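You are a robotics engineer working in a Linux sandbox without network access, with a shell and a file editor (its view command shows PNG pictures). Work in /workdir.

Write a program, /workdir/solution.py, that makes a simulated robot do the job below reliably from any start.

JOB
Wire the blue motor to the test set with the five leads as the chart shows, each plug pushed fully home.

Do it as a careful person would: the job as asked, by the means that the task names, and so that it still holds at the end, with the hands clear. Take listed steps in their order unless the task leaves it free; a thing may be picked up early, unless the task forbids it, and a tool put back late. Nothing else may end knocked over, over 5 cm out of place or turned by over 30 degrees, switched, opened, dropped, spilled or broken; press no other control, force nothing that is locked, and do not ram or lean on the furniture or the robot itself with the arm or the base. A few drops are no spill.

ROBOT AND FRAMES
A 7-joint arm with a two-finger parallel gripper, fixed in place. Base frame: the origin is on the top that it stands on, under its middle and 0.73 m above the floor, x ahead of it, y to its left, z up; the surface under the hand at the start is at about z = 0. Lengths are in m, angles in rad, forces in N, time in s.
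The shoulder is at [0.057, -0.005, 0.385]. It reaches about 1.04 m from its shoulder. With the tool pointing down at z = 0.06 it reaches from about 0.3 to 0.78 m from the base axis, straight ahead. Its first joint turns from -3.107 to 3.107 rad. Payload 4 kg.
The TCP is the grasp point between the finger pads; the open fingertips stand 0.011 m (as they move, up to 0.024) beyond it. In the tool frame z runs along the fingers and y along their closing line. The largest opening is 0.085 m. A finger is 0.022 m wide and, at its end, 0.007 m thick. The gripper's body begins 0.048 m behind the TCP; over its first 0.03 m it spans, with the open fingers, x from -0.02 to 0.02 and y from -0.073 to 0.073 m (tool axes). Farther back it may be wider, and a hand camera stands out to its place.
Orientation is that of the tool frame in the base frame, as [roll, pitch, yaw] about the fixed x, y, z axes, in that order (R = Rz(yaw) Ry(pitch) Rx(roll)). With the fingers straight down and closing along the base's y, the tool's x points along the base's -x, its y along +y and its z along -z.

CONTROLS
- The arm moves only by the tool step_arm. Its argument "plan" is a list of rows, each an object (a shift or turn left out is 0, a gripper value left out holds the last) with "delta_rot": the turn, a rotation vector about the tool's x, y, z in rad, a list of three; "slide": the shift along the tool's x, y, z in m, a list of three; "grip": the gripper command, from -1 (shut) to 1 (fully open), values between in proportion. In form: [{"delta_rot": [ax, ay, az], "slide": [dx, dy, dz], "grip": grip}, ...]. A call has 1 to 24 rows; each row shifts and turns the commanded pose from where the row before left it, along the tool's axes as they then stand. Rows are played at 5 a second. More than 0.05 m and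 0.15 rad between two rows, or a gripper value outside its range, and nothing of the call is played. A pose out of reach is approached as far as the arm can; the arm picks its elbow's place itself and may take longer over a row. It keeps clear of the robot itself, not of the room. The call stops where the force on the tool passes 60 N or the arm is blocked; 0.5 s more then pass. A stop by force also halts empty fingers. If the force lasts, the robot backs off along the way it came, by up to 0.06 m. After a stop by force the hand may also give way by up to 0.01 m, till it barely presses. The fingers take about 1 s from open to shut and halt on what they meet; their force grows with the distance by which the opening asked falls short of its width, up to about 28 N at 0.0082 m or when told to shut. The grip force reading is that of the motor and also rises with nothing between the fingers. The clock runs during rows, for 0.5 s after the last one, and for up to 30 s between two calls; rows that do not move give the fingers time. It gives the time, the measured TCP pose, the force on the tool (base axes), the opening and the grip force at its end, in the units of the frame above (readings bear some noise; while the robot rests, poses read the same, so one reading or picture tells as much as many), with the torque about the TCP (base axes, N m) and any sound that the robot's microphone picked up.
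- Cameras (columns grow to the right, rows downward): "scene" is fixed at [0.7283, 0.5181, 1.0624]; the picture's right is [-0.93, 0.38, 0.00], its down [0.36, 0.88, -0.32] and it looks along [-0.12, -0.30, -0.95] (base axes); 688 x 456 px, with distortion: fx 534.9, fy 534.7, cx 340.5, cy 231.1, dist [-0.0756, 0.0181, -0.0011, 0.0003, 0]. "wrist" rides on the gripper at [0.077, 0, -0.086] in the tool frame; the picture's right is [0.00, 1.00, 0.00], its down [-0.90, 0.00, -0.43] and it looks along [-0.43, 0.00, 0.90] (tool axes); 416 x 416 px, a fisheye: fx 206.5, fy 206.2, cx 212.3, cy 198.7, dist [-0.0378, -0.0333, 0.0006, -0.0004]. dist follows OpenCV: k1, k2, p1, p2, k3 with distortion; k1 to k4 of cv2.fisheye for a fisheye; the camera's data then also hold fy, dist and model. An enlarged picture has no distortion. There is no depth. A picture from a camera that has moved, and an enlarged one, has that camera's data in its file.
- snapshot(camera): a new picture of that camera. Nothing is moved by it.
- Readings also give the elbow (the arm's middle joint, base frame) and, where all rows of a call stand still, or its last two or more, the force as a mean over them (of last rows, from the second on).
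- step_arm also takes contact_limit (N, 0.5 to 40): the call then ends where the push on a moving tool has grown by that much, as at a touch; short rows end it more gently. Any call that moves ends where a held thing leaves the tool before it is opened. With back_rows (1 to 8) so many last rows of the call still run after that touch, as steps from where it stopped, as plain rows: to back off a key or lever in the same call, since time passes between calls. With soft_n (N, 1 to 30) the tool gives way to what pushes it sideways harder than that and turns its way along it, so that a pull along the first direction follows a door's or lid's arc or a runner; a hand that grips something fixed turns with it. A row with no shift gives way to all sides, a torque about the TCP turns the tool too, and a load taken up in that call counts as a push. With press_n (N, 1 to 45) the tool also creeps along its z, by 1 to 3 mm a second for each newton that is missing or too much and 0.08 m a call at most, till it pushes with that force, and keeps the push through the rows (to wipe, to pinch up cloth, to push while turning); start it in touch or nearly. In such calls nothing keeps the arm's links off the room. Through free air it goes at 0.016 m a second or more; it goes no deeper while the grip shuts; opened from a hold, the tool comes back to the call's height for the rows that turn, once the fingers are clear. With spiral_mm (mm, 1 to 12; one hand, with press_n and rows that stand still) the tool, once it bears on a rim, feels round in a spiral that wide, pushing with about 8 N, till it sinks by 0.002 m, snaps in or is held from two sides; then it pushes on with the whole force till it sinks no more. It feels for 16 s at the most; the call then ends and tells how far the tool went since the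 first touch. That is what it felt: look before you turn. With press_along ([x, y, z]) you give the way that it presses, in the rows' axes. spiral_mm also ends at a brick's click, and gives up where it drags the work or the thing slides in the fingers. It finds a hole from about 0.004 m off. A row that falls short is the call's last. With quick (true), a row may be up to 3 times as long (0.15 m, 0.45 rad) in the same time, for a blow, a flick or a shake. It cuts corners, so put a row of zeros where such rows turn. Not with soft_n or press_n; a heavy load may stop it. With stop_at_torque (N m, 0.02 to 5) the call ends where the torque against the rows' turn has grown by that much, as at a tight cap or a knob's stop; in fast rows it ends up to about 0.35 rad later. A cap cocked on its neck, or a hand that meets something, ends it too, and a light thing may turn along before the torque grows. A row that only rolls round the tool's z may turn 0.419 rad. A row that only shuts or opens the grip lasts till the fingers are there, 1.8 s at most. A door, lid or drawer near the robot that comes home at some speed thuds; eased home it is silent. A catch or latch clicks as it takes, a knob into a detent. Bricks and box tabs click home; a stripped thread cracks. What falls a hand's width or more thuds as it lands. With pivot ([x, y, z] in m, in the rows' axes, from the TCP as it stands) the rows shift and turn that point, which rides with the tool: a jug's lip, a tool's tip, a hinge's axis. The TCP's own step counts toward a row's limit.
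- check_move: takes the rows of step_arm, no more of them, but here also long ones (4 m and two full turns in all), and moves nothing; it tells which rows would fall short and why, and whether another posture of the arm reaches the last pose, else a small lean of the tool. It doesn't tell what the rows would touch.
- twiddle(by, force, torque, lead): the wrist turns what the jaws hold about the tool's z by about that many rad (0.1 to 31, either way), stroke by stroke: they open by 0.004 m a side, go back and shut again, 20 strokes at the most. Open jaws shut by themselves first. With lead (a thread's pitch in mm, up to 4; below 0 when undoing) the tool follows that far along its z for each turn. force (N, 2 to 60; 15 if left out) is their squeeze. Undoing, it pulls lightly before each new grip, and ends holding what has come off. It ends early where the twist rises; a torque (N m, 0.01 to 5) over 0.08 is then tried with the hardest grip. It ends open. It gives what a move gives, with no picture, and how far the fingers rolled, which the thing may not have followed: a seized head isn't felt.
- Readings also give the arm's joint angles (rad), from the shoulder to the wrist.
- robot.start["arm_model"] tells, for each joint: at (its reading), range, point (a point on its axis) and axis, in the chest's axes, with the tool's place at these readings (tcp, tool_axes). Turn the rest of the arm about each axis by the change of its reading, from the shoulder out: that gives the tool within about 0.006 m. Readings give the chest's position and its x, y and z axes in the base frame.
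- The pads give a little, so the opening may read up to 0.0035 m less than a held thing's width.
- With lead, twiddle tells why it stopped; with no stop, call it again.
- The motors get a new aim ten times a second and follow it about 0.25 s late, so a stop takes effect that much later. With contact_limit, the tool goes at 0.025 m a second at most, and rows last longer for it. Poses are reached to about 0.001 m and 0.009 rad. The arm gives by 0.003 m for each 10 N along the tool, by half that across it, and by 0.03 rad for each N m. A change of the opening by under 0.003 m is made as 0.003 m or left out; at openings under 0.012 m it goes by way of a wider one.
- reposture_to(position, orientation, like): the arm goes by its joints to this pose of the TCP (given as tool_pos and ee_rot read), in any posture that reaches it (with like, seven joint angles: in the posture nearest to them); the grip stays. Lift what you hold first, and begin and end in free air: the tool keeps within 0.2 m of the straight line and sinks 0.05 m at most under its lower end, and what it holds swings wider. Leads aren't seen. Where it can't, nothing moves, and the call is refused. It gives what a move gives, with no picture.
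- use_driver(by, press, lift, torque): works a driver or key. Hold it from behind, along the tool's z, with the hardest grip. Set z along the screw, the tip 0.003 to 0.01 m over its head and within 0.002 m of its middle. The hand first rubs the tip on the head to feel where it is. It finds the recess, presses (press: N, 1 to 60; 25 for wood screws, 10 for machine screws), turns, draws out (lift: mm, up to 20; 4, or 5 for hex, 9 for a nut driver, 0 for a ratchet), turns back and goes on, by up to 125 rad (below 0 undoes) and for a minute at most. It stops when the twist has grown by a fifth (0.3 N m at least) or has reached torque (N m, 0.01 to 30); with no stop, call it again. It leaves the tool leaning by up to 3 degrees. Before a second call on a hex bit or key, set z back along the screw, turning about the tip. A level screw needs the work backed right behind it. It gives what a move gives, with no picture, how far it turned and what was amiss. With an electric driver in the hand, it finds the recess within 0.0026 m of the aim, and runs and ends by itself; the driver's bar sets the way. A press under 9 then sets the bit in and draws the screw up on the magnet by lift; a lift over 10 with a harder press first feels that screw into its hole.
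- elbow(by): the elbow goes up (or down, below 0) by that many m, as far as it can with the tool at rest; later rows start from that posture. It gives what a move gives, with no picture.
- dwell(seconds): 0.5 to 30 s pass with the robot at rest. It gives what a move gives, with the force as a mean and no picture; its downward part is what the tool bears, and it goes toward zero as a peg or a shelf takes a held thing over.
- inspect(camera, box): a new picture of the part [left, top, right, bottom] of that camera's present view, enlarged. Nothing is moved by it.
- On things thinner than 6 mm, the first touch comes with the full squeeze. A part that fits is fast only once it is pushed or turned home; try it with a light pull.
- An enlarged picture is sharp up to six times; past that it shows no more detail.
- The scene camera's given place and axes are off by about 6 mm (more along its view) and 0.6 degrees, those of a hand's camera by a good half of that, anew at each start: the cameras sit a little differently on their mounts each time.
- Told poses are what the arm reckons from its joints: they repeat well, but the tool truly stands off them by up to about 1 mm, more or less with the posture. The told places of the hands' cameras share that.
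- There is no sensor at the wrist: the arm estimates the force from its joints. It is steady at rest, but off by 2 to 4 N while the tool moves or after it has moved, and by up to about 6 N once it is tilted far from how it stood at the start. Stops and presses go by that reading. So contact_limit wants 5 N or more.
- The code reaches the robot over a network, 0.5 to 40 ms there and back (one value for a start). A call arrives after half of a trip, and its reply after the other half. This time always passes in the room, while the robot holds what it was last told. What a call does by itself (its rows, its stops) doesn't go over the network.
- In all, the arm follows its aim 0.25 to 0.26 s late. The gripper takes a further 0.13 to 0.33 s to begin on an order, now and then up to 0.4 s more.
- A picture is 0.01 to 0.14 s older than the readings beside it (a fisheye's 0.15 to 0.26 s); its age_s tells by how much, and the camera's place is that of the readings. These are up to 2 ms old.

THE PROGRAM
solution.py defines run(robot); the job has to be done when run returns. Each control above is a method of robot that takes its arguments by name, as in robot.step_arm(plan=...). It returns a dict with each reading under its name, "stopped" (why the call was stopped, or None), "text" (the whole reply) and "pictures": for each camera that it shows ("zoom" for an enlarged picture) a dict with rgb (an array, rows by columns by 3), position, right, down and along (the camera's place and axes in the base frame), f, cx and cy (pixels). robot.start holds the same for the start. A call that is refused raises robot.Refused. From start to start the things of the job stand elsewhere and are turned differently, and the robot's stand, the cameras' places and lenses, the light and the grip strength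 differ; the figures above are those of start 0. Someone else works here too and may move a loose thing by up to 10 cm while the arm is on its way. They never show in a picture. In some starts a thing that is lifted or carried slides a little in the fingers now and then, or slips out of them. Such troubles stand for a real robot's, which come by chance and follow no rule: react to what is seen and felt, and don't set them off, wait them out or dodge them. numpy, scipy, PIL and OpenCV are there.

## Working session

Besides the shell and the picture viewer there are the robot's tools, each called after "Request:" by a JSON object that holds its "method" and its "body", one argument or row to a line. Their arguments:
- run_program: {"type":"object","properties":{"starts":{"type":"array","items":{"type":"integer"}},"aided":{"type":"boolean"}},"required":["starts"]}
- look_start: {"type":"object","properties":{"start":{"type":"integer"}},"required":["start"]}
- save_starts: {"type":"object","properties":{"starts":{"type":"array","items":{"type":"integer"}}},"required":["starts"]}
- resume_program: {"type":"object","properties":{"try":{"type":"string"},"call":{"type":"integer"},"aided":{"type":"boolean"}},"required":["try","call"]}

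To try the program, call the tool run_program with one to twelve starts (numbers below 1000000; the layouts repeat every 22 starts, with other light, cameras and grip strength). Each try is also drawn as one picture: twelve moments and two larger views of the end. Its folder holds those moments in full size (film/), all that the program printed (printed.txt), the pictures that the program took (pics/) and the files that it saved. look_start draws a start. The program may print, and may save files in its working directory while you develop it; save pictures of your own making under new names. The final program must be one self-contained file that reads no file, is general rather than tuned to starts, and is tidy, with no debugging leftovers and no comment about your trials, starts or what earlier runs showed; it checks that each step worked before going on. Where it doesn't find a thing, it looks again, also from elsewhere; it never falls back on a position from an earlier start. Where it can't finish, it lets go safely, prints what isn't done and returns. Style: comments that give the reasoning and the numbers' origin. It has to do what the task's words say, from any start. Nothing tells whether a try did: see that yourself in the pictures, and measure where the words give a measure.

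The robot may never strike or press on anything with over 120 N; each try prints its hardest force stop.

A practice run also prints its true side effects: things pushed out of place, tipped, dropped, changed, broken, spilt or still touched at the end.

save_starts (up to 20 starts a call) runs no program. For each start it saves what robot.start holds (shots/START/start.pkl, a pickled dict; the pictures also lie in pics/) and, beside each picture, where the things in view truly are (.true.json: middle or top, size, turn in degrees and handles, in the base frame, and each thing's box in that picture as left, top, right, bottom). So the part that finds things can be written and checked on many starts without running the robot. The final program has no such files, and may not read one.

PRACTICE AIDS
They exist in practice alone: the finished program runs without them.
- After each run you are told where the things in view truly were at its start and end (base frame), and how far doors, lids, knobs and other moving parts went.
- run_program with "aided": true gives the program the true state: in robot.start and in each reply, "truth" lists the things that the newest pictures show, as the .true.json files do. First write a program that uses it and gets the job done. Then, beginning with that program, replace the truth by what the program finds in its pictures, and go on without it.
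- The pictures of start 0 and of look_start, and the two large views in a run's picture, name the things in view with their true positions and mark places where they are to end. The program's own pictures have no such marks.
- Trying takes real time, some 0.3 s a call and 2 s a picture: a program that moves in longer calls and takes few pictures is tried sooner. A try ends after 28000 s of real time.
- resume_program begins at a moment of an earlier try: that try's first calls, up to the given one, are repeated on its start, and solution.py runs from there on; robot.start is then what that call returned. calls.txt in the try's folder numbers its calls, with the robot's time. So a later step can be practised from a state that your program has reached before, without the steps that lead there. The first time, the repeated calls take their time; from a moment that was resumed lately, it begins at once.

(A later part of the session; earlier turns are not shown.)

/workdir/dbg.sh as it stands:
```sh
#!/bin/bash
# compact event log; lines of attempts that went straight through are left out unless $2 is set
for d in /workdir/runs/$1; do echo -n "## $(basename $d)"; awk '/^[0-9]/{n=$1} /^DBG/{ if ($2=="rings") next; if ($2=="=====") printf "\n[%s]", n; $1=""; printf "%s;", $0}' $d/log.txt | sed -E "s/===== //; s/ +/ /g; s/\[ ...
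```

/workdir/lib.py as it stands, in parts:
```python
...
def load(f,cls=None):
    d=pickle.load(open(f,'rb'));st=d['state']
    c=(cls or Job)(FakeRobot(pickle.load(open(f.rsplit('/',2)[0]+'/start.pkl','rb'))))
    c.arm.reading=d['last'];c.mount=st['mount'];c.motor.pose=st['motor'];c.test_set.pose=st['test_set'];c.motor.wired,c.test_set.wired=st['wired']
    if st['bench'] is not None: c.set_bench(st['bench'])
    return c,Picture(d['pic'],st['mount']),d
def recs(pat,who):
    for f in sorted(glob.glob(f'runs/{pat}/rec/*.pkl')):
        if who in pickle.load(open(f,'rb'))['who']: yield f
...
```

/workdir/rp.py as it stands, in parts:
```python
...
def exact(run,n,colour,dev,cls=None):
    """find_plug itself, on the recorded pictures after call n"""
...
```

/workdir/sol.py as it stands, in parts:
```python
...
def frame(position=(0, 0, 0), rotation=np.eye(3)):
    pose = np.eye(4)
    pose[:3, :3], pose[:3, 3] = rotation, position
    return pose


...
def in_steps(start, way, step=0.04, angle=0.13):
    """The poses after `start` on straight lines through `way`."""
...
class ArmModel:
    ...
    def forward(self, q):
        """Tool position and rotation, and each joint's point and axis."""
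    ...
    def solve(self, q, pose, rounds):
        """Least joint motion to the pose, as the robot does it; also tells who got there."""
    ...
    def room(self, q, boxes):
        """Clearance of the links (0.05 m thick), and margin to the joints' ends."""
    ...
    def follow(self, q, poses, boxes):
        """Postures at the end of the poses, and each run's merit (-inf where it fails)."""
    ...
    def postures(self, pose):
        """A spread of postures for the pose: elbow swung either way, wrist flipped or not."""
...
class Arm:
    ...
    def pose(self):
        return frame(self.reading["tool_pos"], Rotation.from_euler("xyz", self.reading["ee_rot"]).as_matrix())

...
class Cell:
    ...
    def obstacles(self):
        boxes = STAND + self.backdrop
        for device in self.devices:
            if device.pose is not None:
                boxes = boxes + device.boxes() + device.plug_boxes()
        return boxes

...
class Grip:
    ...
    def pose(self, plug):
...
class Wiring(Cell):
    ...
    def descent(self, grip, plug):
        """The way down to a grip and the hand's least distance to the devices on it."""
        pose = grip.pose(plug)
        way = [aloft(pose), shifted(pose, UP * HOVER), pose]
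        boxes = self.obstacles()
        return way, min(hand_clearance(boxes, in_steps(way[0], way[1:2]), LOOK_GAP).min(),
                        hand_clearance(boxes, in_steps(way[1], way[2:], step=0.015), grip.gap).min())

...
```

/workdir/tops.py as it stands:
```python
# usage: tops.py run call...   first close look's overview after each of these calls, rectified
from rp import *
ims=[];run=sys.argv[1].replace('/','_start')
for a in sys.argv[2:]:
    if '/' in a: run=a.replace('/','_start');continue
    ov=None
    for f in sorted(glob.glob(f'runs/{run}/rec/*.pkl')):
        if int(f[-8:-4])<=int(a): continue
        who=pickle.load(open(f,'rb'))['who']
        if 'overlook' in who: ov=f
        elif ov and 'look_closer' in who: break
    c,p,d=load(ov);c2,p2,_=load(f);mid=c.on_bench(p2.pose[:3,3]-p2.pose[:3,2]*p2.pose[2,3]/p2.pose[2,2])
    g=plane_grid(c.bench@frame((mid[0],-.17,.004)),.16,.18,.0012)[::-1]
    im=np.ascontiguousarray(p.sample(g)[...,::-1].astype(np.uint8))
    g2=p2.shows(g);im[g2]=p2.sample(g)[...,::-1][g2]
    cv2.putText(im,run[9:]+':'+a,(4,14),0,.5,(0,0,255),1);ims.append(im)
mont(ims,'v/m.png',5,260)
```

Request:
{"method": "run_program", "body": {
  "starts": [29,54,37,51,76,59],
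  "aided": true
}}

```text
start 29: the program ran to its end; ended at 1222 s after 867 calls; force stops 0; side effects: none; picture: runs/029_start29/film.png
truly, at the start (base frame, m): red test lead middle [0.451, 0.414, 0.002]; red plug middle [0.757, 0.432, 0.006], turned 85.0 degrees; red plug middle [0.145, 0.396, 0.006], turned 67.0 degrees; black test lead middle [0.365, 0.294, 0.002]; black plug middle [0.673, 0.325, 0.006], turned 67.0 degrees; yellow test lead middle [0.486, 0.382, 0.005]; yellow plug middle [0.783, 0.37, 0.006], turned 85.0 degrees; yellow plug middle [0.203, 0.464, 0.006], turned -108.0 degrees; blue test lead middle [0.315, 0.355, 0.002]; blue plug middle [0.624, 0.361, 0.006], turned 51.0 degrees; blue plug middle [0.005, 0.348, 0.006], turned 77.0 degrees; green test lead middle [0.343, 0.432, 0.002]; green plug middle [0.652, 0.449, 0.006], turned 77.0 degrees; green plug middle [0.035, 0.414, 0.006], turned 84.0 degrees; wiring chart middle [0.686, -0.011, 0.133], turned -176.0 degrees; motor test set middle [0.55, 0.208, 0.035], turned -174.0 degrees
truly, at the end (base frame, m): red test lead middle [0.447, 0.321, 0.108]; red plug middle [0.626, 0.254, 0.081], turned 96.0 degrees; red plug middle [0.33, 0.243, 0.149], turned -59.0 degrees; black test lead middle [0.416, 0.321, 0.099]; black plug middle [0.587, 0.25, 0.081], turned 95.0 degrees; black plug middle [0.272, 0.277, 0.149], turned -87.0 degrees; yellow test lead middle [0.42, 0.332, 0.095]; yellow plug middle [0.547, 0.246, 0.081], turned 95.0 degrees; yellow plug middle [0.31, 0.278, 0.149], turned -103.0 degrees; blue test lead middle [0.398, 0.307, 0.107]; blue plug middle [0.507, 0.242, 0.081], turned 95.0 degrees; blue plug middle [0.292, 0.242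, 0.149], turned -58.0 degrees; green test lead middle [0.337, 0.322, 0.1]; green plug middle [0.467, 0.238, 0.081], turned 95.0 degrees; green plug middle [0.254, 0.241, 0.149], turned -59.0 degrees; motor test set middle [0.551, 0.208, 0.035], turned -174.0 degrees

start 54: the program ran to its end; ended at 1254 s after 880 calls; force stops 0; side effects: none; picture: runs/029_start54/film.png
truly, at the start (base frame, m): red test lead middle [0.62, 0.329, 0.004]; red plug middle [0.927, 0.304, 0.006], turned 81.0 degrees; red plug middle [0.315, 0.371, 0.006], turned 69.0 degrees; black test lead middle [0.481, 0.227, 0.002]; black plug middle [0.786, 0.277, 0.006], turned 70.0 degrees; black plug middle [0.175, 0.176, 0.006], turned 80.0 degrees; yellow test lead middle [0.491, 0.432, 0.002]; yellow plug middle [0.801, 0.436, 0.006], turned 63.0 degrees; yellow plug middle [0.182, 0.428, 0.006], turned 58.0 degrees; blue test lead middle [0.552, 0.35, 0.002]; blue plug middle [0.858, 0.371, 0.006], turned -87.0 degrees; blue plug middle [0.244, 0.338, 0.006], turned 66.0 degrees; green test lead middle [0.451, 0.333, 0.004]; green plug middle [0.754, 0.386, 0.007], turned -169.0 degrees; green plug middle [0.146, 0.29, 0.006], turned 96.0 degrees; blue motor middle [0.376, 0.194, 0.069], turned -175.0 degrees
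truly, at the end (base frame, m): red test lead middle [0.587, 0.273, 0.103]; red plug middle [0.738, 0.202, 0.081], turned 97.0 degrees; red plug middle [0.445, 0.198, 0.149], turned -127.0 degrees; black test lead middle [0.567, 0.27, 0.095]; black plug middle [0.383, 0.225, 0.149], turned 55.0 degrees; black plug middle [0.698, 0.197, 0.081], turned -81.0 degrees; yellow test lead middle [0.526, 0.287, 0.093]; yellow plug middle [0.659, 0.192, 0.081], turned 97.0 degrees; yellow plug middle [0.421, 0.23, 0.149], turned -81.0 degrees; blue test lead middle [0.515, 0.277, 0.102]; blue plug middle [0.619, 0.187, 0.081], turned 113.0 degrees; blue plug middle [0.407, 0.192, 0.149], turned -127.0 degrees; green test lead middle [0.475, 0.275, 0.113]; green plug middle [0.579, 0.181, 0.081], turned 112.0 degrees; green plug middle [0.37, 0.187, 0.149], turned -81.0 degrees; motor test set middle [0.664, 0.154, 0.035], turned -173.0 degrees

start 37: the program ran to its end; ended at 869 s after 661 calls; force stops 0; side effects: none; picture: runs/029_start37/film.png
truly, at the start (base frame, m): red test lead middle [0.605, 0.305, 0.002]; red plug middle [0.914, 0.29, 0.006], turned 55.0 degrees; red plug middle [0.295, 0.32, 0.006], turned 44.0 degrees; black test lead middle [0.512, 0.173, 0.002]; black plug middle [0.813, 0.231, 0.006], turned 92.0 degrees; black plug middle [0.212, 0.106, 0.006], turned 102.0 degrees; yellow test lead middle [0.498, 0.389, 0.002]; yellow plug middle [0.808, 0.39, 0.006], turned 63.0 degrees; yellow plug middle [0.189, 0.388, 0.006], turned 58.0 degrees; blue test lead middle [0.448, 0.287, 0.002]; blue plug middle [0.755, 0.262, 0.006], turned -30.0 degrees; blue plug middle [0.139, 0.288, 0.006], turned 78.0 degrees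; green test lead middle [0.489, 0.344, 0.002]; green plug middle [0.798, 0.344, 0.006], turned 77.0 degrees; green plug middle [0.179, 0.343, 0.006], turned 78.0 degrees; blue motor middle [0.384, 0.135, 0.069], turned -178.0 degrees
truly, at the end (base frame, m): red test lead middle [0.568, 0.218, 0.121]; red plug middle [0.748, 0.158, 0.081], turned 93.0 degrees; red plug middle [0.427, 0.121, 0.149], turned -71.0 degrees; black test lead middle [0.521, 0.208, 0.101]; black plug middle [0.708, 0.156, 0.081], turned 93.0 degrees; black plug middle [0.367, 0.152, 0.149], turned -84.0 degrees; yellow test lead middle [0.521, 0.236, 0.104]; yellow plug middle [0.669, 0.154, 0.081], turned 92.0 degrees; yellow plug middle [0.405, 0.155, 0.149], turned -84.0 degrees; blue test lead middle [0.477, 0.094, 0.095]; blue plug middle [0.629, 0.152, 0.081], turned 94.0 degrees; blue plug middle [0.389, 0.118, 0.149], turned -70.0 degrees; green test lead middle [0.464, 0.084, 0.098]; green plug middle [0.589, 0.149, 0.081], turned 93.0 degrees; green plug middle [0.352, 0.115, 0.149], turned -70.0 degrees; motor test set middle [0.671, 0.116, 0.035], turned -177.0 degrees

start 51: the program ran to its end; ended at 983 s after 738 calls; force stops 0; side effects: none; picture: runs/029_start51/film.png
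truly, at the start (base frame, m): red test lead middle [0.451, 0.414, 0.002]; red plug middle [0.757, 0.432, 0.006], turned 85.0 degrees; red plug middle [0.145, 0.396, 0.006], turned 67.0 degrees; black test lead middle [0.365, 0.294, 0.002]; black plug middle [0.673, 0.325, 0.006], turned 67.0 degrees; black plug middle [0.057, 0.262, 0.006], turned 76.0 degrees; yellow test lead middle [0.486, 0.382, 0.005]; yellow plug middle [0.783, 0.37, 0.006], turned 85.0 degrees; yellow plug middle [0.203, 0.464, 0.006], turned -108.0 degrees; blue test lead middle [0.315, 0.355, 0.002]; blue plug middle [0.624, 0.361, 0.006], turned 51.0 degrees; blue plug middle [0.005, 0.348, 0.006], turned 77.0 degrees; green test lead middle [0.343, 0.432, 0.002]; green plug middle [0.652, 0.449, 0.006], turned 77.0 degrees; green plug middle [0.035, 0.414, 0.006], turned 84.0 degrees; wiring chart middle [0.686, -0.011, 0.133], turned -176.0 degrees
truly, at the end (base frame, m): red test lead middle [0.44, 0.319, 0.109]; red plug middle [0.627, 0.254, 0.081], turned 95.0 degrees; red plug middle [0.313, 0.246, 0.149], turned -59.0 degrees; black test lead middle [0.419, 0.315, 0.097]; black plug middle [0.587, 0.25, 0.081], turned 140.0 degrees; black plug middle [0.255, 0.281, 0.149], turned -134.0 degrees; yellow test lead middle [0.417, 0.34, 0.096]; yellow plug middle [0.547, 0.246, 0.081], turned 95.0 degrees; yellow plug middle [0.293, 0.281, 0.149], turned -119.0 degrees; blue test lead middle [0.393, 0.307, 0.106]; blue plug middle [0.507, 0.242, 0.081], turned 95.0 degrees; blue plug middle [0.275, 0.245, 0.149], turned -59.0 degrees; green test lead middle [0.356, 0.301, 0.121]; green plug middle [0.467, 0.238, 0.081], turned 110.0 degrees; green plug middle [0.237, 0.245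, 0.149], turned -44.0 degrees; motor test set middle [0.551, 0.208, 0.035], turned -175.0 degrees

start 76: the program ran to its end; ended at 1863 s after 1317 calls; force stops 0; side effects: te red lead a on the floor; te red lead b on the floor; te green lead a on the floor; te green lead b on the floor; picture: runs/029_start76/film.png
truly, at the start (base frame, m): red test lead middle [0.62, 0.329, 0.004]; red plug middle [0.927, 0.304, 0.006], turned 81.0 degrees; red plug middle [0.315, 0.371, 0.006], turned 69.0 degrees; black test lead middle [0.481, 0.227, 0.002]; black plug middle [0.786, 0.277, 0.006], turned 70.0 degrees; black plug middle [0.175, 0.176, 0.006], turned 80.0 degrees; yellow test lead middle [0.491, 0.432, 0.002]; yellow plug middle [0.801, 0.436, 0.006], turned 63.0 degrees; yellow plug middle [0.182, 0.428, 0.006], turned 58.0 degrees; blue test lead middle [0.552, 0.35, 0.002]; blue plug middle [0.858, 0.371, 0.006], turned -87.0 degrees; blue plug middle [0.244, 0.338, 0.006], turned 66.0 degrees; green test lead middle [0.451, 0.333, 0.004]; green plug middle [0.754, 0.386, 0.007], turned -169.0 degrees; green plug middle [0.146, 0.29, 0.006], turned 96.0 degrees; blue motor middle [0.376, 0.194, 0.069], turned -175.0 degrees
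truly, at the end (base frame, m): red test lead middle [0.893, 0.496, -0.725]; red plug middle [0.765, 0.621, -0.719], turned -162.0 degrees; black test lead middle [0.534, 0.278, 0.097]; black plug middle [0.698, 0.196, 0.081], turned 97.0 degrees; black plug middle [0.382, 0.237, 0.149], turned -83.0 degrees; yellow test lead middle [0.53, 0.296, 0.1]; yellow plug middle [0.658, 0.191, 0.081], turned 97.0 degrees; yellow plug middle [0.42, 0.241, 0.149], turned -84.0 degrees; blue test lead middle [0.512, 0.292, 0.125]; blue plug middle [0.619, 0.186, 0.081], turned 97.0 degrees; blue plug middle [0.405, 0.203, 0.149], turned -130.0 degrees; green test lead middle [0.821, 0.533, -0.725]; green plug middle [0.675, 0.582, -0.719], turned -131.0 degrees; blue motor middle [0.403, 0.22, 0.069], turned -174.0 degrees; motor test set middle [0.663, 0.153, 0.035], turned -172.0 degrees

start 59: the program ran to its end; ended at 1130 s after 835 calls; force stops 0; side effects: none; picture: runs/029_start59/film.png
truly, at the start (base frame, m): red test lead middle [0.605, 0.305, 0.002]; red plug middle [0.914, 0.29, 0.006], turned 55.0 degrees; red plug middle [0.295, 0.32, 0.006], turned 44.0 degrees; black test lead middle [0.512, 0.173, 0.002]; black plug middle [0.813, 0.231, 0.006], turned 92.0 degrees; black plug middle [0.212, 0.106, 0.006], turned 102.0 degrees; yellow test lead middle [0.498, 0.389, 0.002]; yellow plug middle [0.808, 0.39, 0.006], turned 63.0 degrees; yellow plug middle [0.189, 0.388, 0.006], turned 58.0 degrees; blue test lead middle [0.448, 0.287, 0.002]; blue plug middle [0.755, 0.262, 0.006], turned -30.0 degrees; blue plug middle [0.139, 0.288, 0.006], turned 78.0 degrees; green test lead middle [0.489, 0.344, 0.002]; green plug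 middle [0.798, 0.344, 0.006], turned 77.0 degrees; green plug middle [0.179, 0.343, 0.006], turned 78.0 degrees; blue motor middle [0.384, 0.135, 0.069], turned -178.0 degrees
truly, at the end (base frame, m): red test lead middle [0.58, 0.186, 0.13]; red plug middle [0.749, 0.158, 0.081], turned -129.0 degrees; red plug middle [0.425, 0.123, 0.149], turned -129.0 degrees; black test lead middle [0.511, 0.2, 0.101]; black plug middle [0.708, 0.156, 0.081], turned 92.0 degrees; black plug middle [0.365, 0.153, 0.149], turned -39.0 degrees; yellow test lead middle [0.51, 0.219, 0.088]; yellow plug middle [0.669, 0.154, 0.081], turned 94.0 degrees; yellow plug middle [0.403, 0.157, 0.149], turned -84.0 degrees; blue test lead middle [0.495, 0.216, 0.096]; blue plug middle [0.629, 0.152, 0.081], turned 93.0 degrees; blue plug middle [0.387, 0.119, 0.149], turned -69.0 degrees; green test lead middle [0.444, 0.212, 0.104]; green plug middle [0.589, 0.149, 0.081], turned 93.0 degrees; green plug middle [0.349, 0.115, 0.149], turned -69.0 degrees; motor test set middle [0.671, 0.116, 0.035], turned -177.0 degrees
```

```bash
cd /workdir; ./dbg.sh '029_*' | sed -E 's/ stage [^;]*stopped[^;]*;/ STALL;/g; s/ stage[^;]*;//g; s/ set down[^;]*;//g' | cut -c1-230 | awk '/^##/{n=0} {n++; if(n<24) print}'
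```

```text
## 029_start29
[90] turn 48.0 [.2661 .2566 .1377]; lift 48.0 55.0;
[129] turn -1.0 [.3038 .1808 .1382];
[131] black set; rough[.13,-.19];
[261] turn -49.0 [.3031 .1808 .138 ]; lift -49.0 55.0; STALL;
[300] turn -17.0 [.2881 .2399 .1382]; lift -17.0 53.0; STALL;
[339] turn -2.0 [.2911 .26 .138 ];
[434] green set; !! the arm stopped: stopped in row 6: the held thing left the tool;
[558] blue set; !! the arm stopped: stopped in row 5: the held thing left the tool;
[588] blue set; !! the arm stopped: its elbow is at the wall;
[619] blue set; !! the arm stopped: its elbow is at the wall;
[652] blue set; !! the arm stopped: its elbow is at the wall;
[867] END 10 t 1222.2 real 1513;
## 029_start37
[85] turn 48.0 [.3835 .1358 .1379]; lift 48.0 55.0;
[123] turn -1.0 [.422 .0602 .1381];
[125] black set; rough[.15,-.18]; slip .6; over 3.0 5.6; hop 1.6; hop .6; hop 5.5; push T -12.9;
[251] turn -49.0 [.4216 .0599 .1381]; lift -49.0 55.0;
[294] turn -3.0 [.3876 .1356 .1378];
[661] END 10 t 869.3 real 1063;
## 029_start51
[88] turn 48.0 [.2673 .2567 .138 ]; lift 48.0 56.0;
[127] turn -1.0 [.3019 .1801 .1374];
[129] black set; rough[.11,-.19];
[205] black motor; rough[-.43,-.24];
[236] black motor; rough[-.41,-.2];
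[300] turn -49.0 [.3015 .1801 .1373]; lift -49.0 56.0; STALL;
[345] turn -2.0 [.2753 .2635 .1377];
[347] yellow set; over 1.0 5.6; hop -.5; hop 4.6; push F -5.7; circle F -6.9; circle F -7.7; circle T -12.6;
[654] red motor; rough[-.41,-.12];
[738] END 10 t 982.8 real 1273;
## 029_start54
[85] turn 48.0 [.3769 .1941 .1379]; lift 48.0 56.0;
[125] turn -1.0 [.4215 .1219 .1378];
[127] black set; !! there is no way to get at the black plug;
[207] black set; !! there is no way to get at the black plug; afresh; drawn T [-1.7,-1.2,-1.2] .0128;
[245] black motor; noroute [(1,0,46,86)]; rough[-.27,-.09];
[275] black motor; noroute [(1,0,13,89)]; rough[-.31,-.07]; slip 8.1; slip 5.1; slip 3.5; over .4 7.7; hop 6.1; push T -17.4;
[334] black set; rough[.04,-.11]; !! the fingers landed on something;
[420] turn -50.0 [.4214 .1213 .138 ]; lift -50.0 56.0; STALL;
[458] turn -24.0 [.405 .1693 .1379]; lift -24.0 56.0; STALL;
[502] turn -3.0 [.4049 .2097 .1378];
[880] END 10 t 1254.2 real 1550;
## 029_start59
[89] turn 48.0 [.3843 .1358 .1383]; lift 48.0 55.0;
[127] turn -1.0 [.4223 .0601 .138 ];
[268] turn -49.0 [.4222 .0603 .1378]; lift -49.0 55.0;
[310] turn -4.0 [.3858 .1366 .1381];
[569] red set; rough[.06,-.18];
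[606] red set; rough[.13,-.13]; slip -6.3; slip -8.8; slip -7.8; slip -4.6; slip 7.1; !! the cable keeps drawing the plug out of the pads;
[671] red set; rough[.15,-.11]; slip -6.3; slip -7.8; slip -8.7; slip -5.9; slip -3.0; !! the cable keeps drawing the plug out of the pads;
[835] END 10 t 1130.3 real 1550;
## 029_start76
[86] turn 48.0 [.3764 .1948 .1382]; lift 48.0 56.0;
[126] turn -1.0 [.4225 .1259 .1381];
[128] black set; !! there is no way to get at the black plug;
[212] black set; rake -.0013 [.06,-.19];
[276] turn -49.0 [.4227 .126 .138 ]; lift -49.0 56.0; STALL;
[319] turn -10.0 [.4014 .2053 .1383]; lift -10.0 55.0;
[364] turn -1.0 [.4029 .221 .1384];
[463] green set; rough[.1,-.08];
[498] green set; rough[.09,-.05];
[534] green set; !! the arm stopped: its elbow is at the wall;
[570] green set; !! the green plug lies under the wired leads;
[577] green motor; rake .0001 [-.3,-.14];
[650] green set; !! the green plug lies under the wired leads; afresh; drawn T [-.6,-.7,-.3] .0128;
[694] green motor; !! no loose green plug is to be seen;
[744] green set; !! no loose green plug is to be seen;
[785] green motor; !! no loose green plug is to be seen;
[829] green set; !! no loose green plug is to be seen;
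[870] green motor; !! no loose green plug is to be seen;
[919] green set; !! no loose green plug is to be seen;
[959] green motor; !! no loose green plug is to be seen;
[1008] green set; !! no loose green plug is to be seen;
[1048] green motor; !! no loose green plug is to be seen;
```

```bash
cd /workdir && ./dbg.sh '029_*' | grep 'turn -[0-9][0-9].*lift' | sed -E 's/ stage//g; s/stopped in row [0-9]+: the//g' | cut -c1-520; for r in 29 37; do grep swing_motor/att runs/029_start$r/log.txt | awk '$1>255' | sed -n '2p;5p;8p;11p' | cut -c1-130; done
```

```text
[261] turn -49.0 [.3031 .1808 .138 ]; lift -49.0 55.0; [0 -4 -4] [6 -10 -9] .0108; [0 -2 -2] [4 -13 -14] .0108; [-5 3 -4] [-6 -11 -20] .0112; [-6 0 0] [-24 -11 -21] .0112; [-6 -1 0] [-36 -14 -18] .0112; [5 4 2] [-24 -8 -8] .0108; [9 4 -5] [-6 0 -19] .0108; [6 -15 7] [1 -1 2] .0  held thing left the tool; set down [.6,-1.1,2.0] .0;
[300] turn -17.0 [.2881 .2399 .1382]; lift -17.0 53.0; [-2 -2 -4] [-4 -6 -3] .0108; [-2 -2 -2] [-6 -9 -8] .0112; [-3 3 -4] [-12 -4 -21] .0112; [-1 3 -2] [-16 -1 -24] .0112; [-1 2 0] [-16 2 -24] .0108; [3 -3 2] [-10 -2 -19] .0108; [2 0 -1] [-5 -3 -20] .0108; [3 3 5] [2 0 -22] .0108; [12 -1 34] [1 1 2] .0  held thing left the tool; set down [1.0,.6,1.5] .0;
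[251] turn -49.0 [.4216 .0599 .1381]; lift -49.0 55.0; [0 -4 -4] [6 -11 -8] .0103; [-1 -2 -2] [5 -17 -12] .0108; [-5 1 -4] [-7 -16 -21] .0113; [0 1 -1] [-7 -12 -20] .0108; [0 1 0] [-6 -10 -22] .0108; [3 6 3] [4 -3 -24] .0108; [0 0 3] [7 -2 -25] .0108; [-1 -2 -1] [1 -1 -25] .0108; [-2 1 -1] [-4 -3 -25] .0108; [1 1 5] [-4 1 -16] .0108; [-1 1 2] [-4 6 -10] .0108; [2 1 10] [-3 6 14] .0108; set down [-2.8,6.5,13.7] .0108;
[300] turn -49.0 [.3015 .1801 .1373]; lift -49.0 56.0; [-1 -4 -4] [-2 -9 -6] .0103; [-1 -3 -2] [-6 -16 -13] .0108; [-1 4 -4] [-5 -9 -20] .0112; [-8 4 -8] [-19 -10 -27] .0117; [-2 1 0] [-22 -11 -24] .0108; [7 -1 7] [-8 -5 -19] .0112; [5 5 1] [-3 0 -25] .0103; [4 4 -3] [0 0 -24] .0103; [0 8 -11] [-1 2 -21] .0112; [4 4 -1] [8 7 -13] .0108; [4 3 1] [4 1 -15] .0103  arm was blocked; [6 3 6] [16 6 2] .0103; set down [16.3,5.6,1.9] .0103;
[420] turn -50.0 [.4214 .1213 .138 ]; lift -50.0 56.0; [-1 -3 -4] [5 -9 -5] .0108; [-1 -2 -2] [2 -12 -11] .0108; [-3 1 -4] [-7 -11 -23] .0112; [-10 -1 -5] [-21 -15 -24] .0112; [-2 -5 4] [-30 -18 -20] .0108; [4 5 1] [-24 -14 -13] .0108; [1 6 3] [-4 -2 -7] .0  held thing left the tool; set down [-4.4,-2.1,-6.7] .0;
[458] turn -24.0 [.405 .1693 .1379]; lift -24.0 56.0; [-2 -3 -5] [-2 -6 -11] .0108; [-2 -2 -2] [-4 -10 -15] .0108; [-3 1 -3] [-8 -9 -22] .0112; [-8 2 -2] [-26 -5 -24] .0112; [-8 3 -1] [-30 -5 -21] .0112; [-2 0 1] [-32 -6 -10] .0108; [4 1 1] [-29 -6 -12] .0108; [11 0 -1] [-13 1 -14] .0108; [10 2 -3] [-1 -4 -27] .0108; [10 3 2] [12 -2 -17] .0108; [1 4 5] [16 2 -12] .0108; [-13 -10 4] [2 -1 1] .0  held thing left the tool; set down [2.3,-1.0,1.0] .0;
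[268] turn -49.0 [.4222 .0603 .1378]; lift -49.0 55.0; [0 -3 -4] [1 -9 -3] .0106; [0 -2 -2] [3 -14 -9] .0109; [-5 0 -5] [-9 -12 -19] .0112; [-3 1 -1] [-13 -12 -21] .0112; [-2 0 -2] [-17 -13 -20] .0109; [5 2 2] [-5 -7 -19] .0106; [3 7 3] [4 -3 -25] .0109; [1 0 -2] [2 -4 -26] .0109; [-4 8 -10] [-1 -3 -25] .0116; [1 3 3] [3 6 -17] .0109; [-1 -3 3] [3 6 -17] .0106; [1 -3 8] [2 8 -14] .0109; set down [2.1,8.3,-13.7] .0109;
[276] turn -49.0 [.4227 .126 .138 ]; lift -49.0 56.0; [-1 -3 -4] [3 -12 -5] .0109; [0 -2 -2] [3 -15 -9] .0109; [-6 2 -5] [-10 -12 -21] .0116; [-8 -4 1] [-29 -16 -20] .0112; [-7 -5 2] [-42 -22 -16] .0109; [2 6 2] [-39 -15 -5] .0109; [8 9 -3] [-27 -6 -8] .0112; [13 6 -3] [-2 3 -19] .0109; [11 5 -6] [7 2 -15] .0109; [0 -7 19] [2 -1 4] .0  held thing left the tool; set down [1.5,-1.1,3.7] .0;
[319] turn -10.0 [.4014 .2053 .1383]; lift -10.0 55.0; [-3 -2 -4] [-3 -7 -2] .0109; [-2 -2 -3] [-7 -10 -6] .0109; [-3 2 -4] [-10 -7 -16] .0112; [-4 4 -3] [-19 1 -23] .0112; [-4 3 -1] [-20 3 -22] .0112; [-1 -1 2] [-22 2 -16] .0109; [3 -2 4] [-24 0 -8] .0109; [5 0 0] [-15 -1 -8] .0104; [4 0 -1] [-7 1 -15] .0109; [5 0 2] [1 -2 -23] .0109; [6 1 5] [11 -3 -16] .0104; [4 1 7] [21 0 -4] .0104; set down [20.9,.4,-4.3] .0104;
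275 step t 365.5 p [0.2326, 0.1043, 0.065] F [5.6, -9.5, -8.9] gap 0.0108 q [1.5, 1.2, 0.0, 2.2, 0.8, 0.8, 1.5] rouble_in/swing_mo
278 step t 370.1 p [0.2489, 0.116, 0.1124] F [-24.1, -10.7, -20.8] gap 0.0112 q [1.2, 1.0, -0.1, 2.1, 0.7, 1.0, 2.0] rouble_in/swi
281 step t 376.5 p [0.205, 0.2075, 0.1083] F [-5.9, -0.1, -19.1] gap 0.0108 q [1.0, 1.1, -0.2, 1.7, 0.3, 1.3, 2.0] rouble_in/swing
311 step t 421.8 p [0.1858, 0.2194, 0.0646] F [1.3, 1.4, 1.2] gap 0.0279 q [1.3, 1.2, 0.0, 1.7, 0.2, 1.2, 1.8] rouble_in/swing_mot
264 step t 339.5 p [0.3554, -0.0206, 0.0649] F [6.2, -11.4, -8.4] gap 0.0103 q [0.5, 1.4, -0.5, 2.4, 1.7, 1.5, 1.1] rouble_in/swin
267 step t 343.8 p [0.3772, -0.0065, 0.1124] F [-7.1, -11.6, -20.5] gap 0.0108 q [0.3, 1.1, -0.6, 2.3, 1.5, 1.4, 1.8] rouble_in/sw
270 step t 350.0 p [0.3143, 0.0766, 0.1163] F [6.6, -2.3, -24.8] gap 0.0108 q [0.3, 1.2, -0.7, 1.9, 0.9, 1.5, 1.8] rouble_in/swing
273 step t 355.7 p [0.2848, 0.1393, 0.082] F [-4.3, 0.9, -16.0] gap 0.0108 q [0.5, 1.3, -0.6, 1.6, 0.8, 1.6, 1.5] rouble_in/swing_
```

```bash
cd /workdir && python tops.py 029/76 364 463 498 534 570 577 650 029/29 434 558 588 && awk '$1>=556 && $1<=570 || /DBG TROUBLE/ && !s++' runs/029_start76/log.txt | cut -c1-200 | grep -v pic
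```

```text
DBG TROUBLE there is no way to get at the black plug
556 step t 736.2 p [0.6427, 0.3275, 0.1082] F [-0.7, -0.5, -0.3] gap 0.0128 q [0.5, 1.0, -0.3, 1.5, -2.2, -0.5, 1.4] nnect/wire/carry/move/attempt/play 
557 step t 738.5 p [0.6004, 0.2822, 0.171] F [-0.4, 1.4, -1.7] gap 0.0128 q [-0.1, 1.1, -0.8, 1.3, -2.7, -0.9, 1.7] nnect/wire/carry/move/attempt/play 
558 elbo t 739.9 p [0.5997, 0.2818, 0.171] F [-1.0, 0.2, -1.0] gap 0.0128 q [0.0, 1.0, -0.6, 1.3, -3.0, -0.9, 1.9] in/connect/wire/carry/move/attempt ['out of reach, approached as far as the arm can: 
559 step t 742.0 p [0.581, 0.2087, 0.2089] F [-1.0, 1.6, -0.4] gap 0.0128 q [-0.4, 1.3, -1.2, 1.2, -2.8, -1.2, 1.5] nnect/wire/carry/move/attempt/play 
560 elbo t 743.4 p [0.5811, 0.2088, 0.2095] F [-1.0, 1.2, -1.6] gap 0.0128 q [-0.3, 1.1, -0.9, 1.2, -3.1, -1.2, 1.7] in/connect/wire/carry/move/attempt ['out of reach, approached as far as the arm can
561 elbo t 744.3 p [0.581, 0.2086, 0.2095] F [-1.0, 1.4, -1.9] gap 0.0128 q [-0.3, 1.1, -0.9, 1.2, -3.1, -1.2, 1.7] re_lead/trouble_in/recover/attempt ['out of reach, approached as far as the arm can:
562 step t 749.7 p [0.5904, 0.2713, 0.1867] F [-0.7, 0.8, -1.2] gap 0.0128 q [-0.2, 1.2, -1.1, 1.3, -2.5, -1.1, 1.5] ad/trouble_in/recover/attempt/play 
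563 step t 755.0 p [0.6195, 0.303, 0.1436] F [-0.9, 0.3, -0.8] gap 0.0128 q [0.0, 1.1, -0.9, 1.4, -2.1, -0.9, 1.4] ad/trouble_in/recover/attempt/play 
564 step t 760.4 p [0.6561, 0.3407, 0.0888] F [-1.0, -0.8, 0.1] gap 0.0128 q [0.3, 1.1, -0.6, 1.5, -1.5, -0.7, 1.0] ad/trouble_in/recover/attempt/play 
565 step t 765.3 p [0.6824, 0.367, 0.0303] F [-2.2, -0.3, 0.0] gap 0.0128 q [0.5, 1.3, -0.4, 1.4, -1.1, -0.9, 0.8] ad/trouble_in/recover/attempt/play 
566 step t 766.2 p [0.6829, 0.3659, 0.0251] F [-2.0, 0.1, 0.2] gap 0.0128 q [0.5, 1.3, -0.4, 1.4, -1.0, -0.8, 0.8] uble_in/recover/lower/attempt/play 
567 step t 767.3 p [0.6834, 0.3662, 0.0253] F [-1.8, -0.6, 0.7] gap 0.0219 q [0.5, 1.3, -0.4, 1.4, -1.0, -0.8, 0.8] ble_in/recover/let_go/open_to/play 
568 step t 768.4 p [0.6835, 0.3664, 0.0553] F [-0.4, -1.8, -0.6] gap 0.0219 q [0.5, 1.2, -0.4, 1.5, -1.1, -0.8, 0.8] ble_in/recover/let_go/attempt/play 
569 step t 770.0 p [0.6826, 0.3662, 0.2375] F [-1.4, -0.8, 0.8] gap 0.0219 q [0.5, 0.9, -0.5, 1.5, -1.5, -0.8, 1.2] ouble_in/recover/rise/attempt/play 
570 step t 770.8 p [0.6834, 0.367, 0.2743] F [-1.9, -1.9, 0.4] gap 0.0219 q [0.4, 0.9, -0.5, 1.5, -1.5, -0.8, 1.3] ouble_in/recover/rise/attempt/play 
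```

View /workdir/v/m.png

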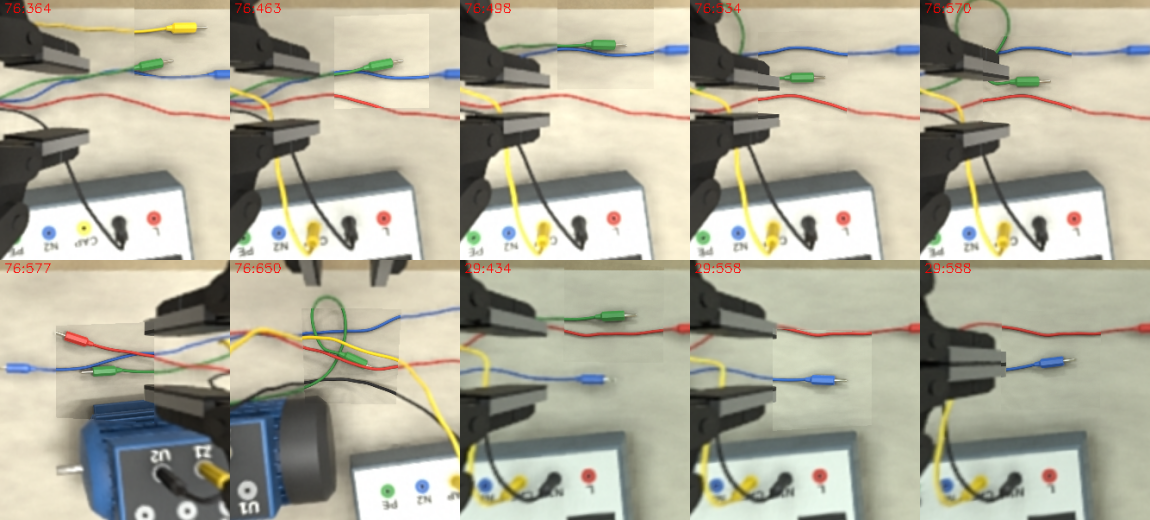

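```bash
cd /workdir && grep -c "elbow is at the wall" runs/0{19,2}*/log.txt | grep -v ':0' | tr '\n' ' '; echo; grep -B4 "TROUBLE the arm stopped: stopped in row . *: the held" runs/029_start29/log.txt | cut -c1-170; awk '$1>=548 && $1<=555' runs/029_start76/log.txt | cut -c1-130 | grep -v pic;  awk '$1>=596 && $1<=612' runs/029_start29/log.txt | cut -c1-130 | grep -v pic
```

```text
runs/021_start34/log.txt:1 runs/029_start29/log.txt:3 runs/029_start76/log.txt:1 
461 step t 633.4 p [0.6313, 0.4484, 0.0402] F [1.6, 0.5, -1.0] gap 0.022 q [1.3, 1.4, 0.8, 1.4, -0.4, 0.1, -0.9] ick_up/settle_at/move/attempt/play 
462 step t 635.4 p [0.6313, 0.4479, 0.0241] F [0.8, 0.6, -0.8] gap 0.022 q [1.3, 1.4, 0.8, 1.4, -0.4, 0.1, -0.9] /take/pick_up/shut_on/attempt/play ['stopped in row 5: th
463 step t 636.5 p [0.6311, 0.4483, 0.0243] F [1.1, 0.5, -0.5] gap 0.0128 q [1.3, 1.4, 0.8, 1.4, -0.4, 0.1, -0.9] /take/pick_up/shut_on/open_to/play 
464 step t 638.1 p [0.5998, 0.4227, 0.084] F [1.0, 0.7, -2.5] gap 0.0 q [1.2, 1.1, 0.7, 1.5, -0.4, 0.2, -0.9] nnect/wire/carry/move/attempt/play ['stopped in row 6: the h
DBG TROUBLE the arm stopped: stopped in row 6: the held thing left the tool; the commanded pose is now the measured one
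--
583 step t 808.1 p [0.6023, 0.3611, 0.0406] F [0.7, 0.5, -2.3] gap 0.022 q [1.1, 1.2, 0.4, 1.7, -1.2, -0.4, 0.2] ick_up/settle_at/move/attempt/play 
584 step t 810.3 p [0.6025, 0.3617, 0.0243] F [0.8, 0.4, -0.1] gap 0.022 q [1.1, 1.2, 0.4, 1.7, -1.2, -0.4, 0.1] /take/pick_up/shut_on/attempt/play ['stopped in row 6: th
585 step t 811.6 p [0.6026, 0.3616, 0.0246] F [1.0, 0.4, -0.5] gap 0.0128 q [1.1, 1.2, 0.4, 1.7, -1.2, -0.4, 0.1] /take/pick_up/shut_on/open_to/play 
586 step t 813.4 p [0.5866, 0.3538, 0.0768] F [0.4, 0.5, -2.6] gap 0.0 q [1.1, 1.1, 0.5, 1.7, -1.4, -0.1, 0.3] nnect/wire/carry/move/attempt/play ['stopped in row 5: the 
DBG TROUBLE the arm stopped: stopped in row 5: the held thing left the tool; the commanded pose is now the measured one
548 step t 726.0 p [0.6817, 0.368, 0.0688] F [-1.0, -2.7, -0.9] gap 0.0399 q [1.0, 1.2, 0.5, 1.5, -1.3, -0.2, 0.4] /take/look_agai
549 dwel t 727.1 p [0.6818, 0.3683, 0.0693] F [-1.6, -3.0, -0.5] gap 0.0399 q [1.0, 1.2, 0.5, 1.5, -1.3, -0.2, 0.4] le_in/connect/
551 step t 728.2 p [0.6818, 0.3683, 0.0692] F [-1.6, -2.9, -0.5] gap 0.0219 q [1.0, 1.2, 0.5, 1.5, -1.3, -0.2, 0.4] /connect/take/
553 step t 730.6 p [0.6815, 0.3677, 0.0403] F [-2.9, -0.1, -0.1] gap 0.0219 q [1.0, 1.3, 0.4, 1.5, -1.2, -0.3, 0.3] ick_up/settle_
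596 repo t 827.9 p [0.6003, 0.3829, 0.2734] F [1.6, 0.8, -0.8] gap 0.0 q [1.1, 0.7, 0.4, 1.7, -1.8, -0.3, 1.2] connect/take/approa
598 step t 828.7 p [0.6014, 0.3839, 0.2748] F [0.6, -0.4, -2.3] gap 0.0 q [1.1, 0.7, 0.4, 1.7, -1.9, -0.3, 1.2] /approach/travel/m
599 step t 830.2 p [0.6014, 0.384, 0.2748] F [-0.2, 0.5, -1.8] gap 0.04 q [1.1, 0.7, 0.4, 1.7, -1.9, -0.3, 1.2] nnect/take/look_ag
600 step t 831.9 p [0.6002, 0.3833, 0.1037] F [1.9, 0.3, -0.1] gap 0.04 q [1.5, 1.4, 1.1, 1.8, -2.3, 0.3, 1.0] /take/look_again/mo
601 step t 832.6 p [0.5998, 0.3831, 0.0696] F [0.5, -0.1, -1.1] gap 0.04 q [1.5, 1.4, 1.1, 1.8, -2.3, 0.4, 1.0] /take/look_again/m
602 dwel t 833.7 p [0.5999, 0.3826, 0.0693] F [0.3, 0.1, -1.2] gap 0.04 q [1.5, 1.4, 1.1, 1.8, -2.3, 0.4, 1.0] le_in/connect/take/
606 step t 836.6 p [0.6012, 0.3827, 0.0399] F [2.2, 0.6, -1.4] gap 0.022 q [1.5, 1.5, 1.1, 1.7, -2.4, 0.4, 1.0] ick_up/settle_at/m
609 step t 842.1 p [0.5677, 0.3604, 0.102] F [1.6, 0.9, -1.2] gap 0.0128 q [0.8, 0.9, 0.2, 1.7, -2.0, -0.1, 0.9] nnect/wire/carry/
610 step t 844.2 p [0.5284, 0.3344, 0.1621] F [-0.7, 0.0, -1.9] gap 0.0128 q [0.1, 0.9, -0.7, 1.7, -2.5, -0.5, 1.3] nnect/wire/car
611 elbo t 845.7 p [0.5287, 0.3343, 0.1617] F [-0.9, 1.2, -1.6] gap 0.0128 q [0.2, 0.8, -0.5, 1.7, -2.9, -0.4, 1.5] in/connect/wir
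612 step t 851.1 p [0.5638, 0.3582, 0.1118] F [0.8, 1.4, -0.6] gap 0.0128 q [0.8, 0.9, 0.1, 1.7, -2.3, -0.2, 1.2] ad/trouble_in/re
```

```bash
cd /workdir && cat > t3.py <<'E'
from fake import *
np.set_printoptions(precision=2)
for run,n,col,sock in (('029_start29',588,'blue','N2'),('029_start76',534,'green','PE')):
    c,plug=exact(run,n,col,1);B=c.obstacles()+[BENCH];m=c.arm.model;g=FINE_GRIPS[0]
    f=next(f for f in recs(run,'look_again') if int(f[-8:-4])>n);q0=load(f)[0].arm.joints
    print(run,q0,load(f)[0].arm.pose[:3,3])
    routes=list(c.routes(g,plug.pose,c.test_set,sock));down=c.descent(g,plug.pose)[0]
    for way,lean,carry in routes[:6]:
        q,mer=m.follow(q0,in_steps(down[1],way),B)
        Q=m.postures(down[0]);Q2,M=m.follow(Q,in_steps(down[0],down+way),B);i=np.argsort(-M)[:1]
        print(round(np.degrees(lean)),'from here',q[0],mer,'best',M[i],Q[i],Q2[i])
    q=q0;way=routes[0][0]
    for p in in_steps(down[1],way[:6],step=.06,angle=.3):
        for x in in_steps(frame(*[a[0] for a in m.forward(q)[:2]]),[p],step=.02,angle=.05): q=m.solve(q,x,4)[0]
        print('   ',p[:3,3],q[0],np.array(m.room(q,[c.arm.wall])).ravel())
E
python t3.py
```

```text
029_start29 [[ 1.48  1.45  1.09  1.76 -2.34  0.38  1.02]] [0.6  0.38 0.07]
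-90 from here [-0.16  0.95 -0.89  1.69 -2.77 -0.54  1.25] [-inf] best [0.47] [[ 1.37  0.81  0.85  1.76 -0.21  0.11 -0.58]] [[-0.07  0.91 -0.08  1.77 -0.97  0.83 -0.66]]
-90 from here [-0.18  0.89 -0.83  1.7  -3.01 -0.54  1.4 ] [-inf] best [0.47] [[ 1.36  0.8   0.82  1.76 -0.02  0.11 -0.76]] [[-0.09  0.91 -0.12  1.77 -0.94  0.81 -0.68]]
-75 from here [-0.16  1.03 -0.93  1.5  -2.87 -0.81  1.51] [-inf] best [0.47] [[ 1.36  0.8   0.82  1.76 -0.02  0.11 -0.76]] [[-0.08  1.   -0.16  1.53 -0.66  1.01 -0.77]]
-75 from here [-0.13  0.96 -0.82  1.51 -3.03 -0.81  1.62] [-inf] best [0.47] [[ 1.35  0.79  0.8   1.76  0.11  0.11 -0.89]] [[-0.07  1.   -0.15  1.53 -0.66  1.01 -0.77]]
-105 from here [-0.2   0.88 -0.86  1.87 -2.71 -0.27  0.89] [-inf] best [0.46] [[ 1.39  0.82  0.89  1.76 -0.5   0.12 -0.3 ]] [[ 0.04  0.84  0.08  2.01 -1.42  0.78 -0.43]]
-105 from here [-0.24  0.86 -0.86  1.9  -2.98 -0.24  1.07] [-inf] best [0.47] [[ 1.37  0.81  0.85  1.76 -0.21  0.11 -0.58]] [[-0.06  0.85 -0.07  2.   -1.36  0.68 -0.46]]
    [0.6  0.38 0.02] [ 1.48  1.56  1.08  1.71 -2.42  0.38  1.  ] [0.34 0.64]
    [0.6  0.38 0.05] [ 1.48  1.48  1.08  1.74 -2.36  0.38  1.01] [0.33 0.69]
    [0.59 0.37 0.08] [ 1.31  1.19  0.82  1.75 -2.11  0.23  0.88] [0.31 0.78]
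    [0.57 0.36 0.1 ] [ 0.9   0.92  0.24  1.74 -1.9  -0.12  0.83] [0.23 0.79]
    [0.56 0.35 0.13] [ 0.55  0.85 -0.2   1.72 -2.15 -0.31  1.08] [0.17 0.81]
    [0.54 0.34 0.15] [ 0.3   0.83 -0.47  1.7  -2.36 -0.41  1.21] [0.12 0.69]
    [0.53 0.34 0.16] [ 0.11  0.86 -0.66  1.68 -2.54 -0.48  1.26] [0.09 0.51]
    [0.52 0.33 0.18] [-0.06  0.91 -0.8   1.68 -2.69 -0.52  1.27] [0.05 0.36]
    [0.51 0.32 0.2 ] [-0.2   0.96 -0.91  1.69 -2.83 -0.54  1.26] [-0.    0.23]
    [0.5  0.31 0.21] [-0.34  1.02 -1.    1.73 -2.95 -0.53  1.23] [-0.05  0.11]
    [0.51 0.26 0.21] [-0.47  1.04 -1.04  1.75 -2.93 -0.6   1.3 ] [-0.1   0.12]
    [0.51 0.2  0.21] [-0.6   1.05 -1.06  1.74 -2.92 -0.69  1.38] [-0.14  0.13]
    [0.51 0.2  0.18] [-0.59  1.11 -1.02  1.75 -2.89 -0.63  1.4 ] [-0.14  0.16]
029_start76 [[ 1.01  1.2   0.46  1.5  -1.31 -0.23  0.41]] [0.68 0.37 0.07]
-90 from here [-0.32  1.04 -0.89  1.46 -2.99 -0.79  1.48] [-inf] best [0.53] [[ 1.23  0.93  0.88  1.52  2.8  -0.27  2.62]] [[ 0.    1.01  0.21  1.45  2.17 -1.17  2.46]]
-90 from here [ 0.9   0.94  0.33  1.67 -1.76 -0.19  0.87] [-inf] best [0.53] [[ 1.23  0.93  0.88  1.52  2.8  -0.27  2.62]] [[ 0.04  1.02  0.27  1.45  2.13 -1.21  2.48]]
-75 from here [-0.22  1.11 -0.85  1.23 -3.01 -1.08  1.7 ] [-inf] best [0.66] [[ 1.23  0.93  0.88  1.52  2.8  -0.27  2.62]] [[ 0.03  1.12  0.24  1.16  2.31 -1.4   2.46]]
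-75 from here [ 1.05  1.08  0.57  1.62 -1.59 -0.05  0.61] [-inf] best [0.66] [[ 1.23  0.93  0.88  1.52  2.8  -0.27  2.62]] [[ 0.06  1.13  0.28  1.17  2.27 -1.42  2.48]]
-105 from here [-0.37  0.98 -0.91  1.68 -2.93 -0.5   1.21] [-inf] best [0.52] [[ 1.23  0.93  0.88  1.52  2.8  -0.27  2.62]] [[-0.03  0.92  0.15  1.7   1.99 -0.95  2.49]]
-105 from here [ 0.97  0.96  0.43  1.69 -1.7  -0.13  0.72] [-inf] best [0.52] [[ 1.23  0.93  0.88  1.52  2.8  -0.27  2.62]] [[ 0.02  0.93  0.23  1.71  1.94 -1.    2.52]]
    [0.68 0.37 0.02] [ 0.98  1.29  0.39  1.45 -1.21 -0.3   0.31] [0.33 0.88]
    [0.68 0.37 0.05] [ 1.    1.23  0.43  1.48 -1.26 -0.26  0.37] [0.33 0.9 ]
    [0.66 0.35 0.08] [ 0.87  1.09  0.28  1.51 -1.8  -0.22  0.88] [0.29 0.92]
    [0.65 0.33 0.1 ] [ 0.6   0.98 -0.06  1.52 -2.06 -0.36  1.17] [0.24 0.92]
    [0.63 0.32 0.13] [ 0.37  0.93 -0.32  1.51 -2.28 -0.47  1.34] [0.19 0.77]
    [0.61 0.3  0.15] [ 0.17  0.92 -0.52  1.5  -2.47 -0.57  1.44] [0.15 0.58]
    [0.6  0.29 0.16] [ 0.01  0.94 -0.67  1.47 -2.64 -0.66  1.49] [0.12 0.42]
    [0.59 0.28 0.18] [-0.13  0.98 -0.78  1.45 -2.78 -0.73  1.5 ] [0.07 0.27]
    [0.58 0.26 0.2 ] [-0.26  1.02 -0.86  1.45 -2.92 -0.77  1.49] [0.03 0.14]
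    [0.57 0.25 0.21] [-0.38  1.07 -0.93  1.48 -3.04 -0.8   1.46] [-0.02  0.01]
    [0.58 0.2  0.21] [-0.48  1.08 -0.94  1.46 -3.03 -0.88  1.53] [-0.05  0.02]
    [0.58 0.14 0.21] [-0.57  1.1  -0.95  1.41 -3.02 -0.98  1.6 ] [-0.09  0.04]
    [0.58 0.14 0.18] [-0.57  1.15 -0.93  1.42 -3.   -0.93  1.62] [-0.09  0.06]
```

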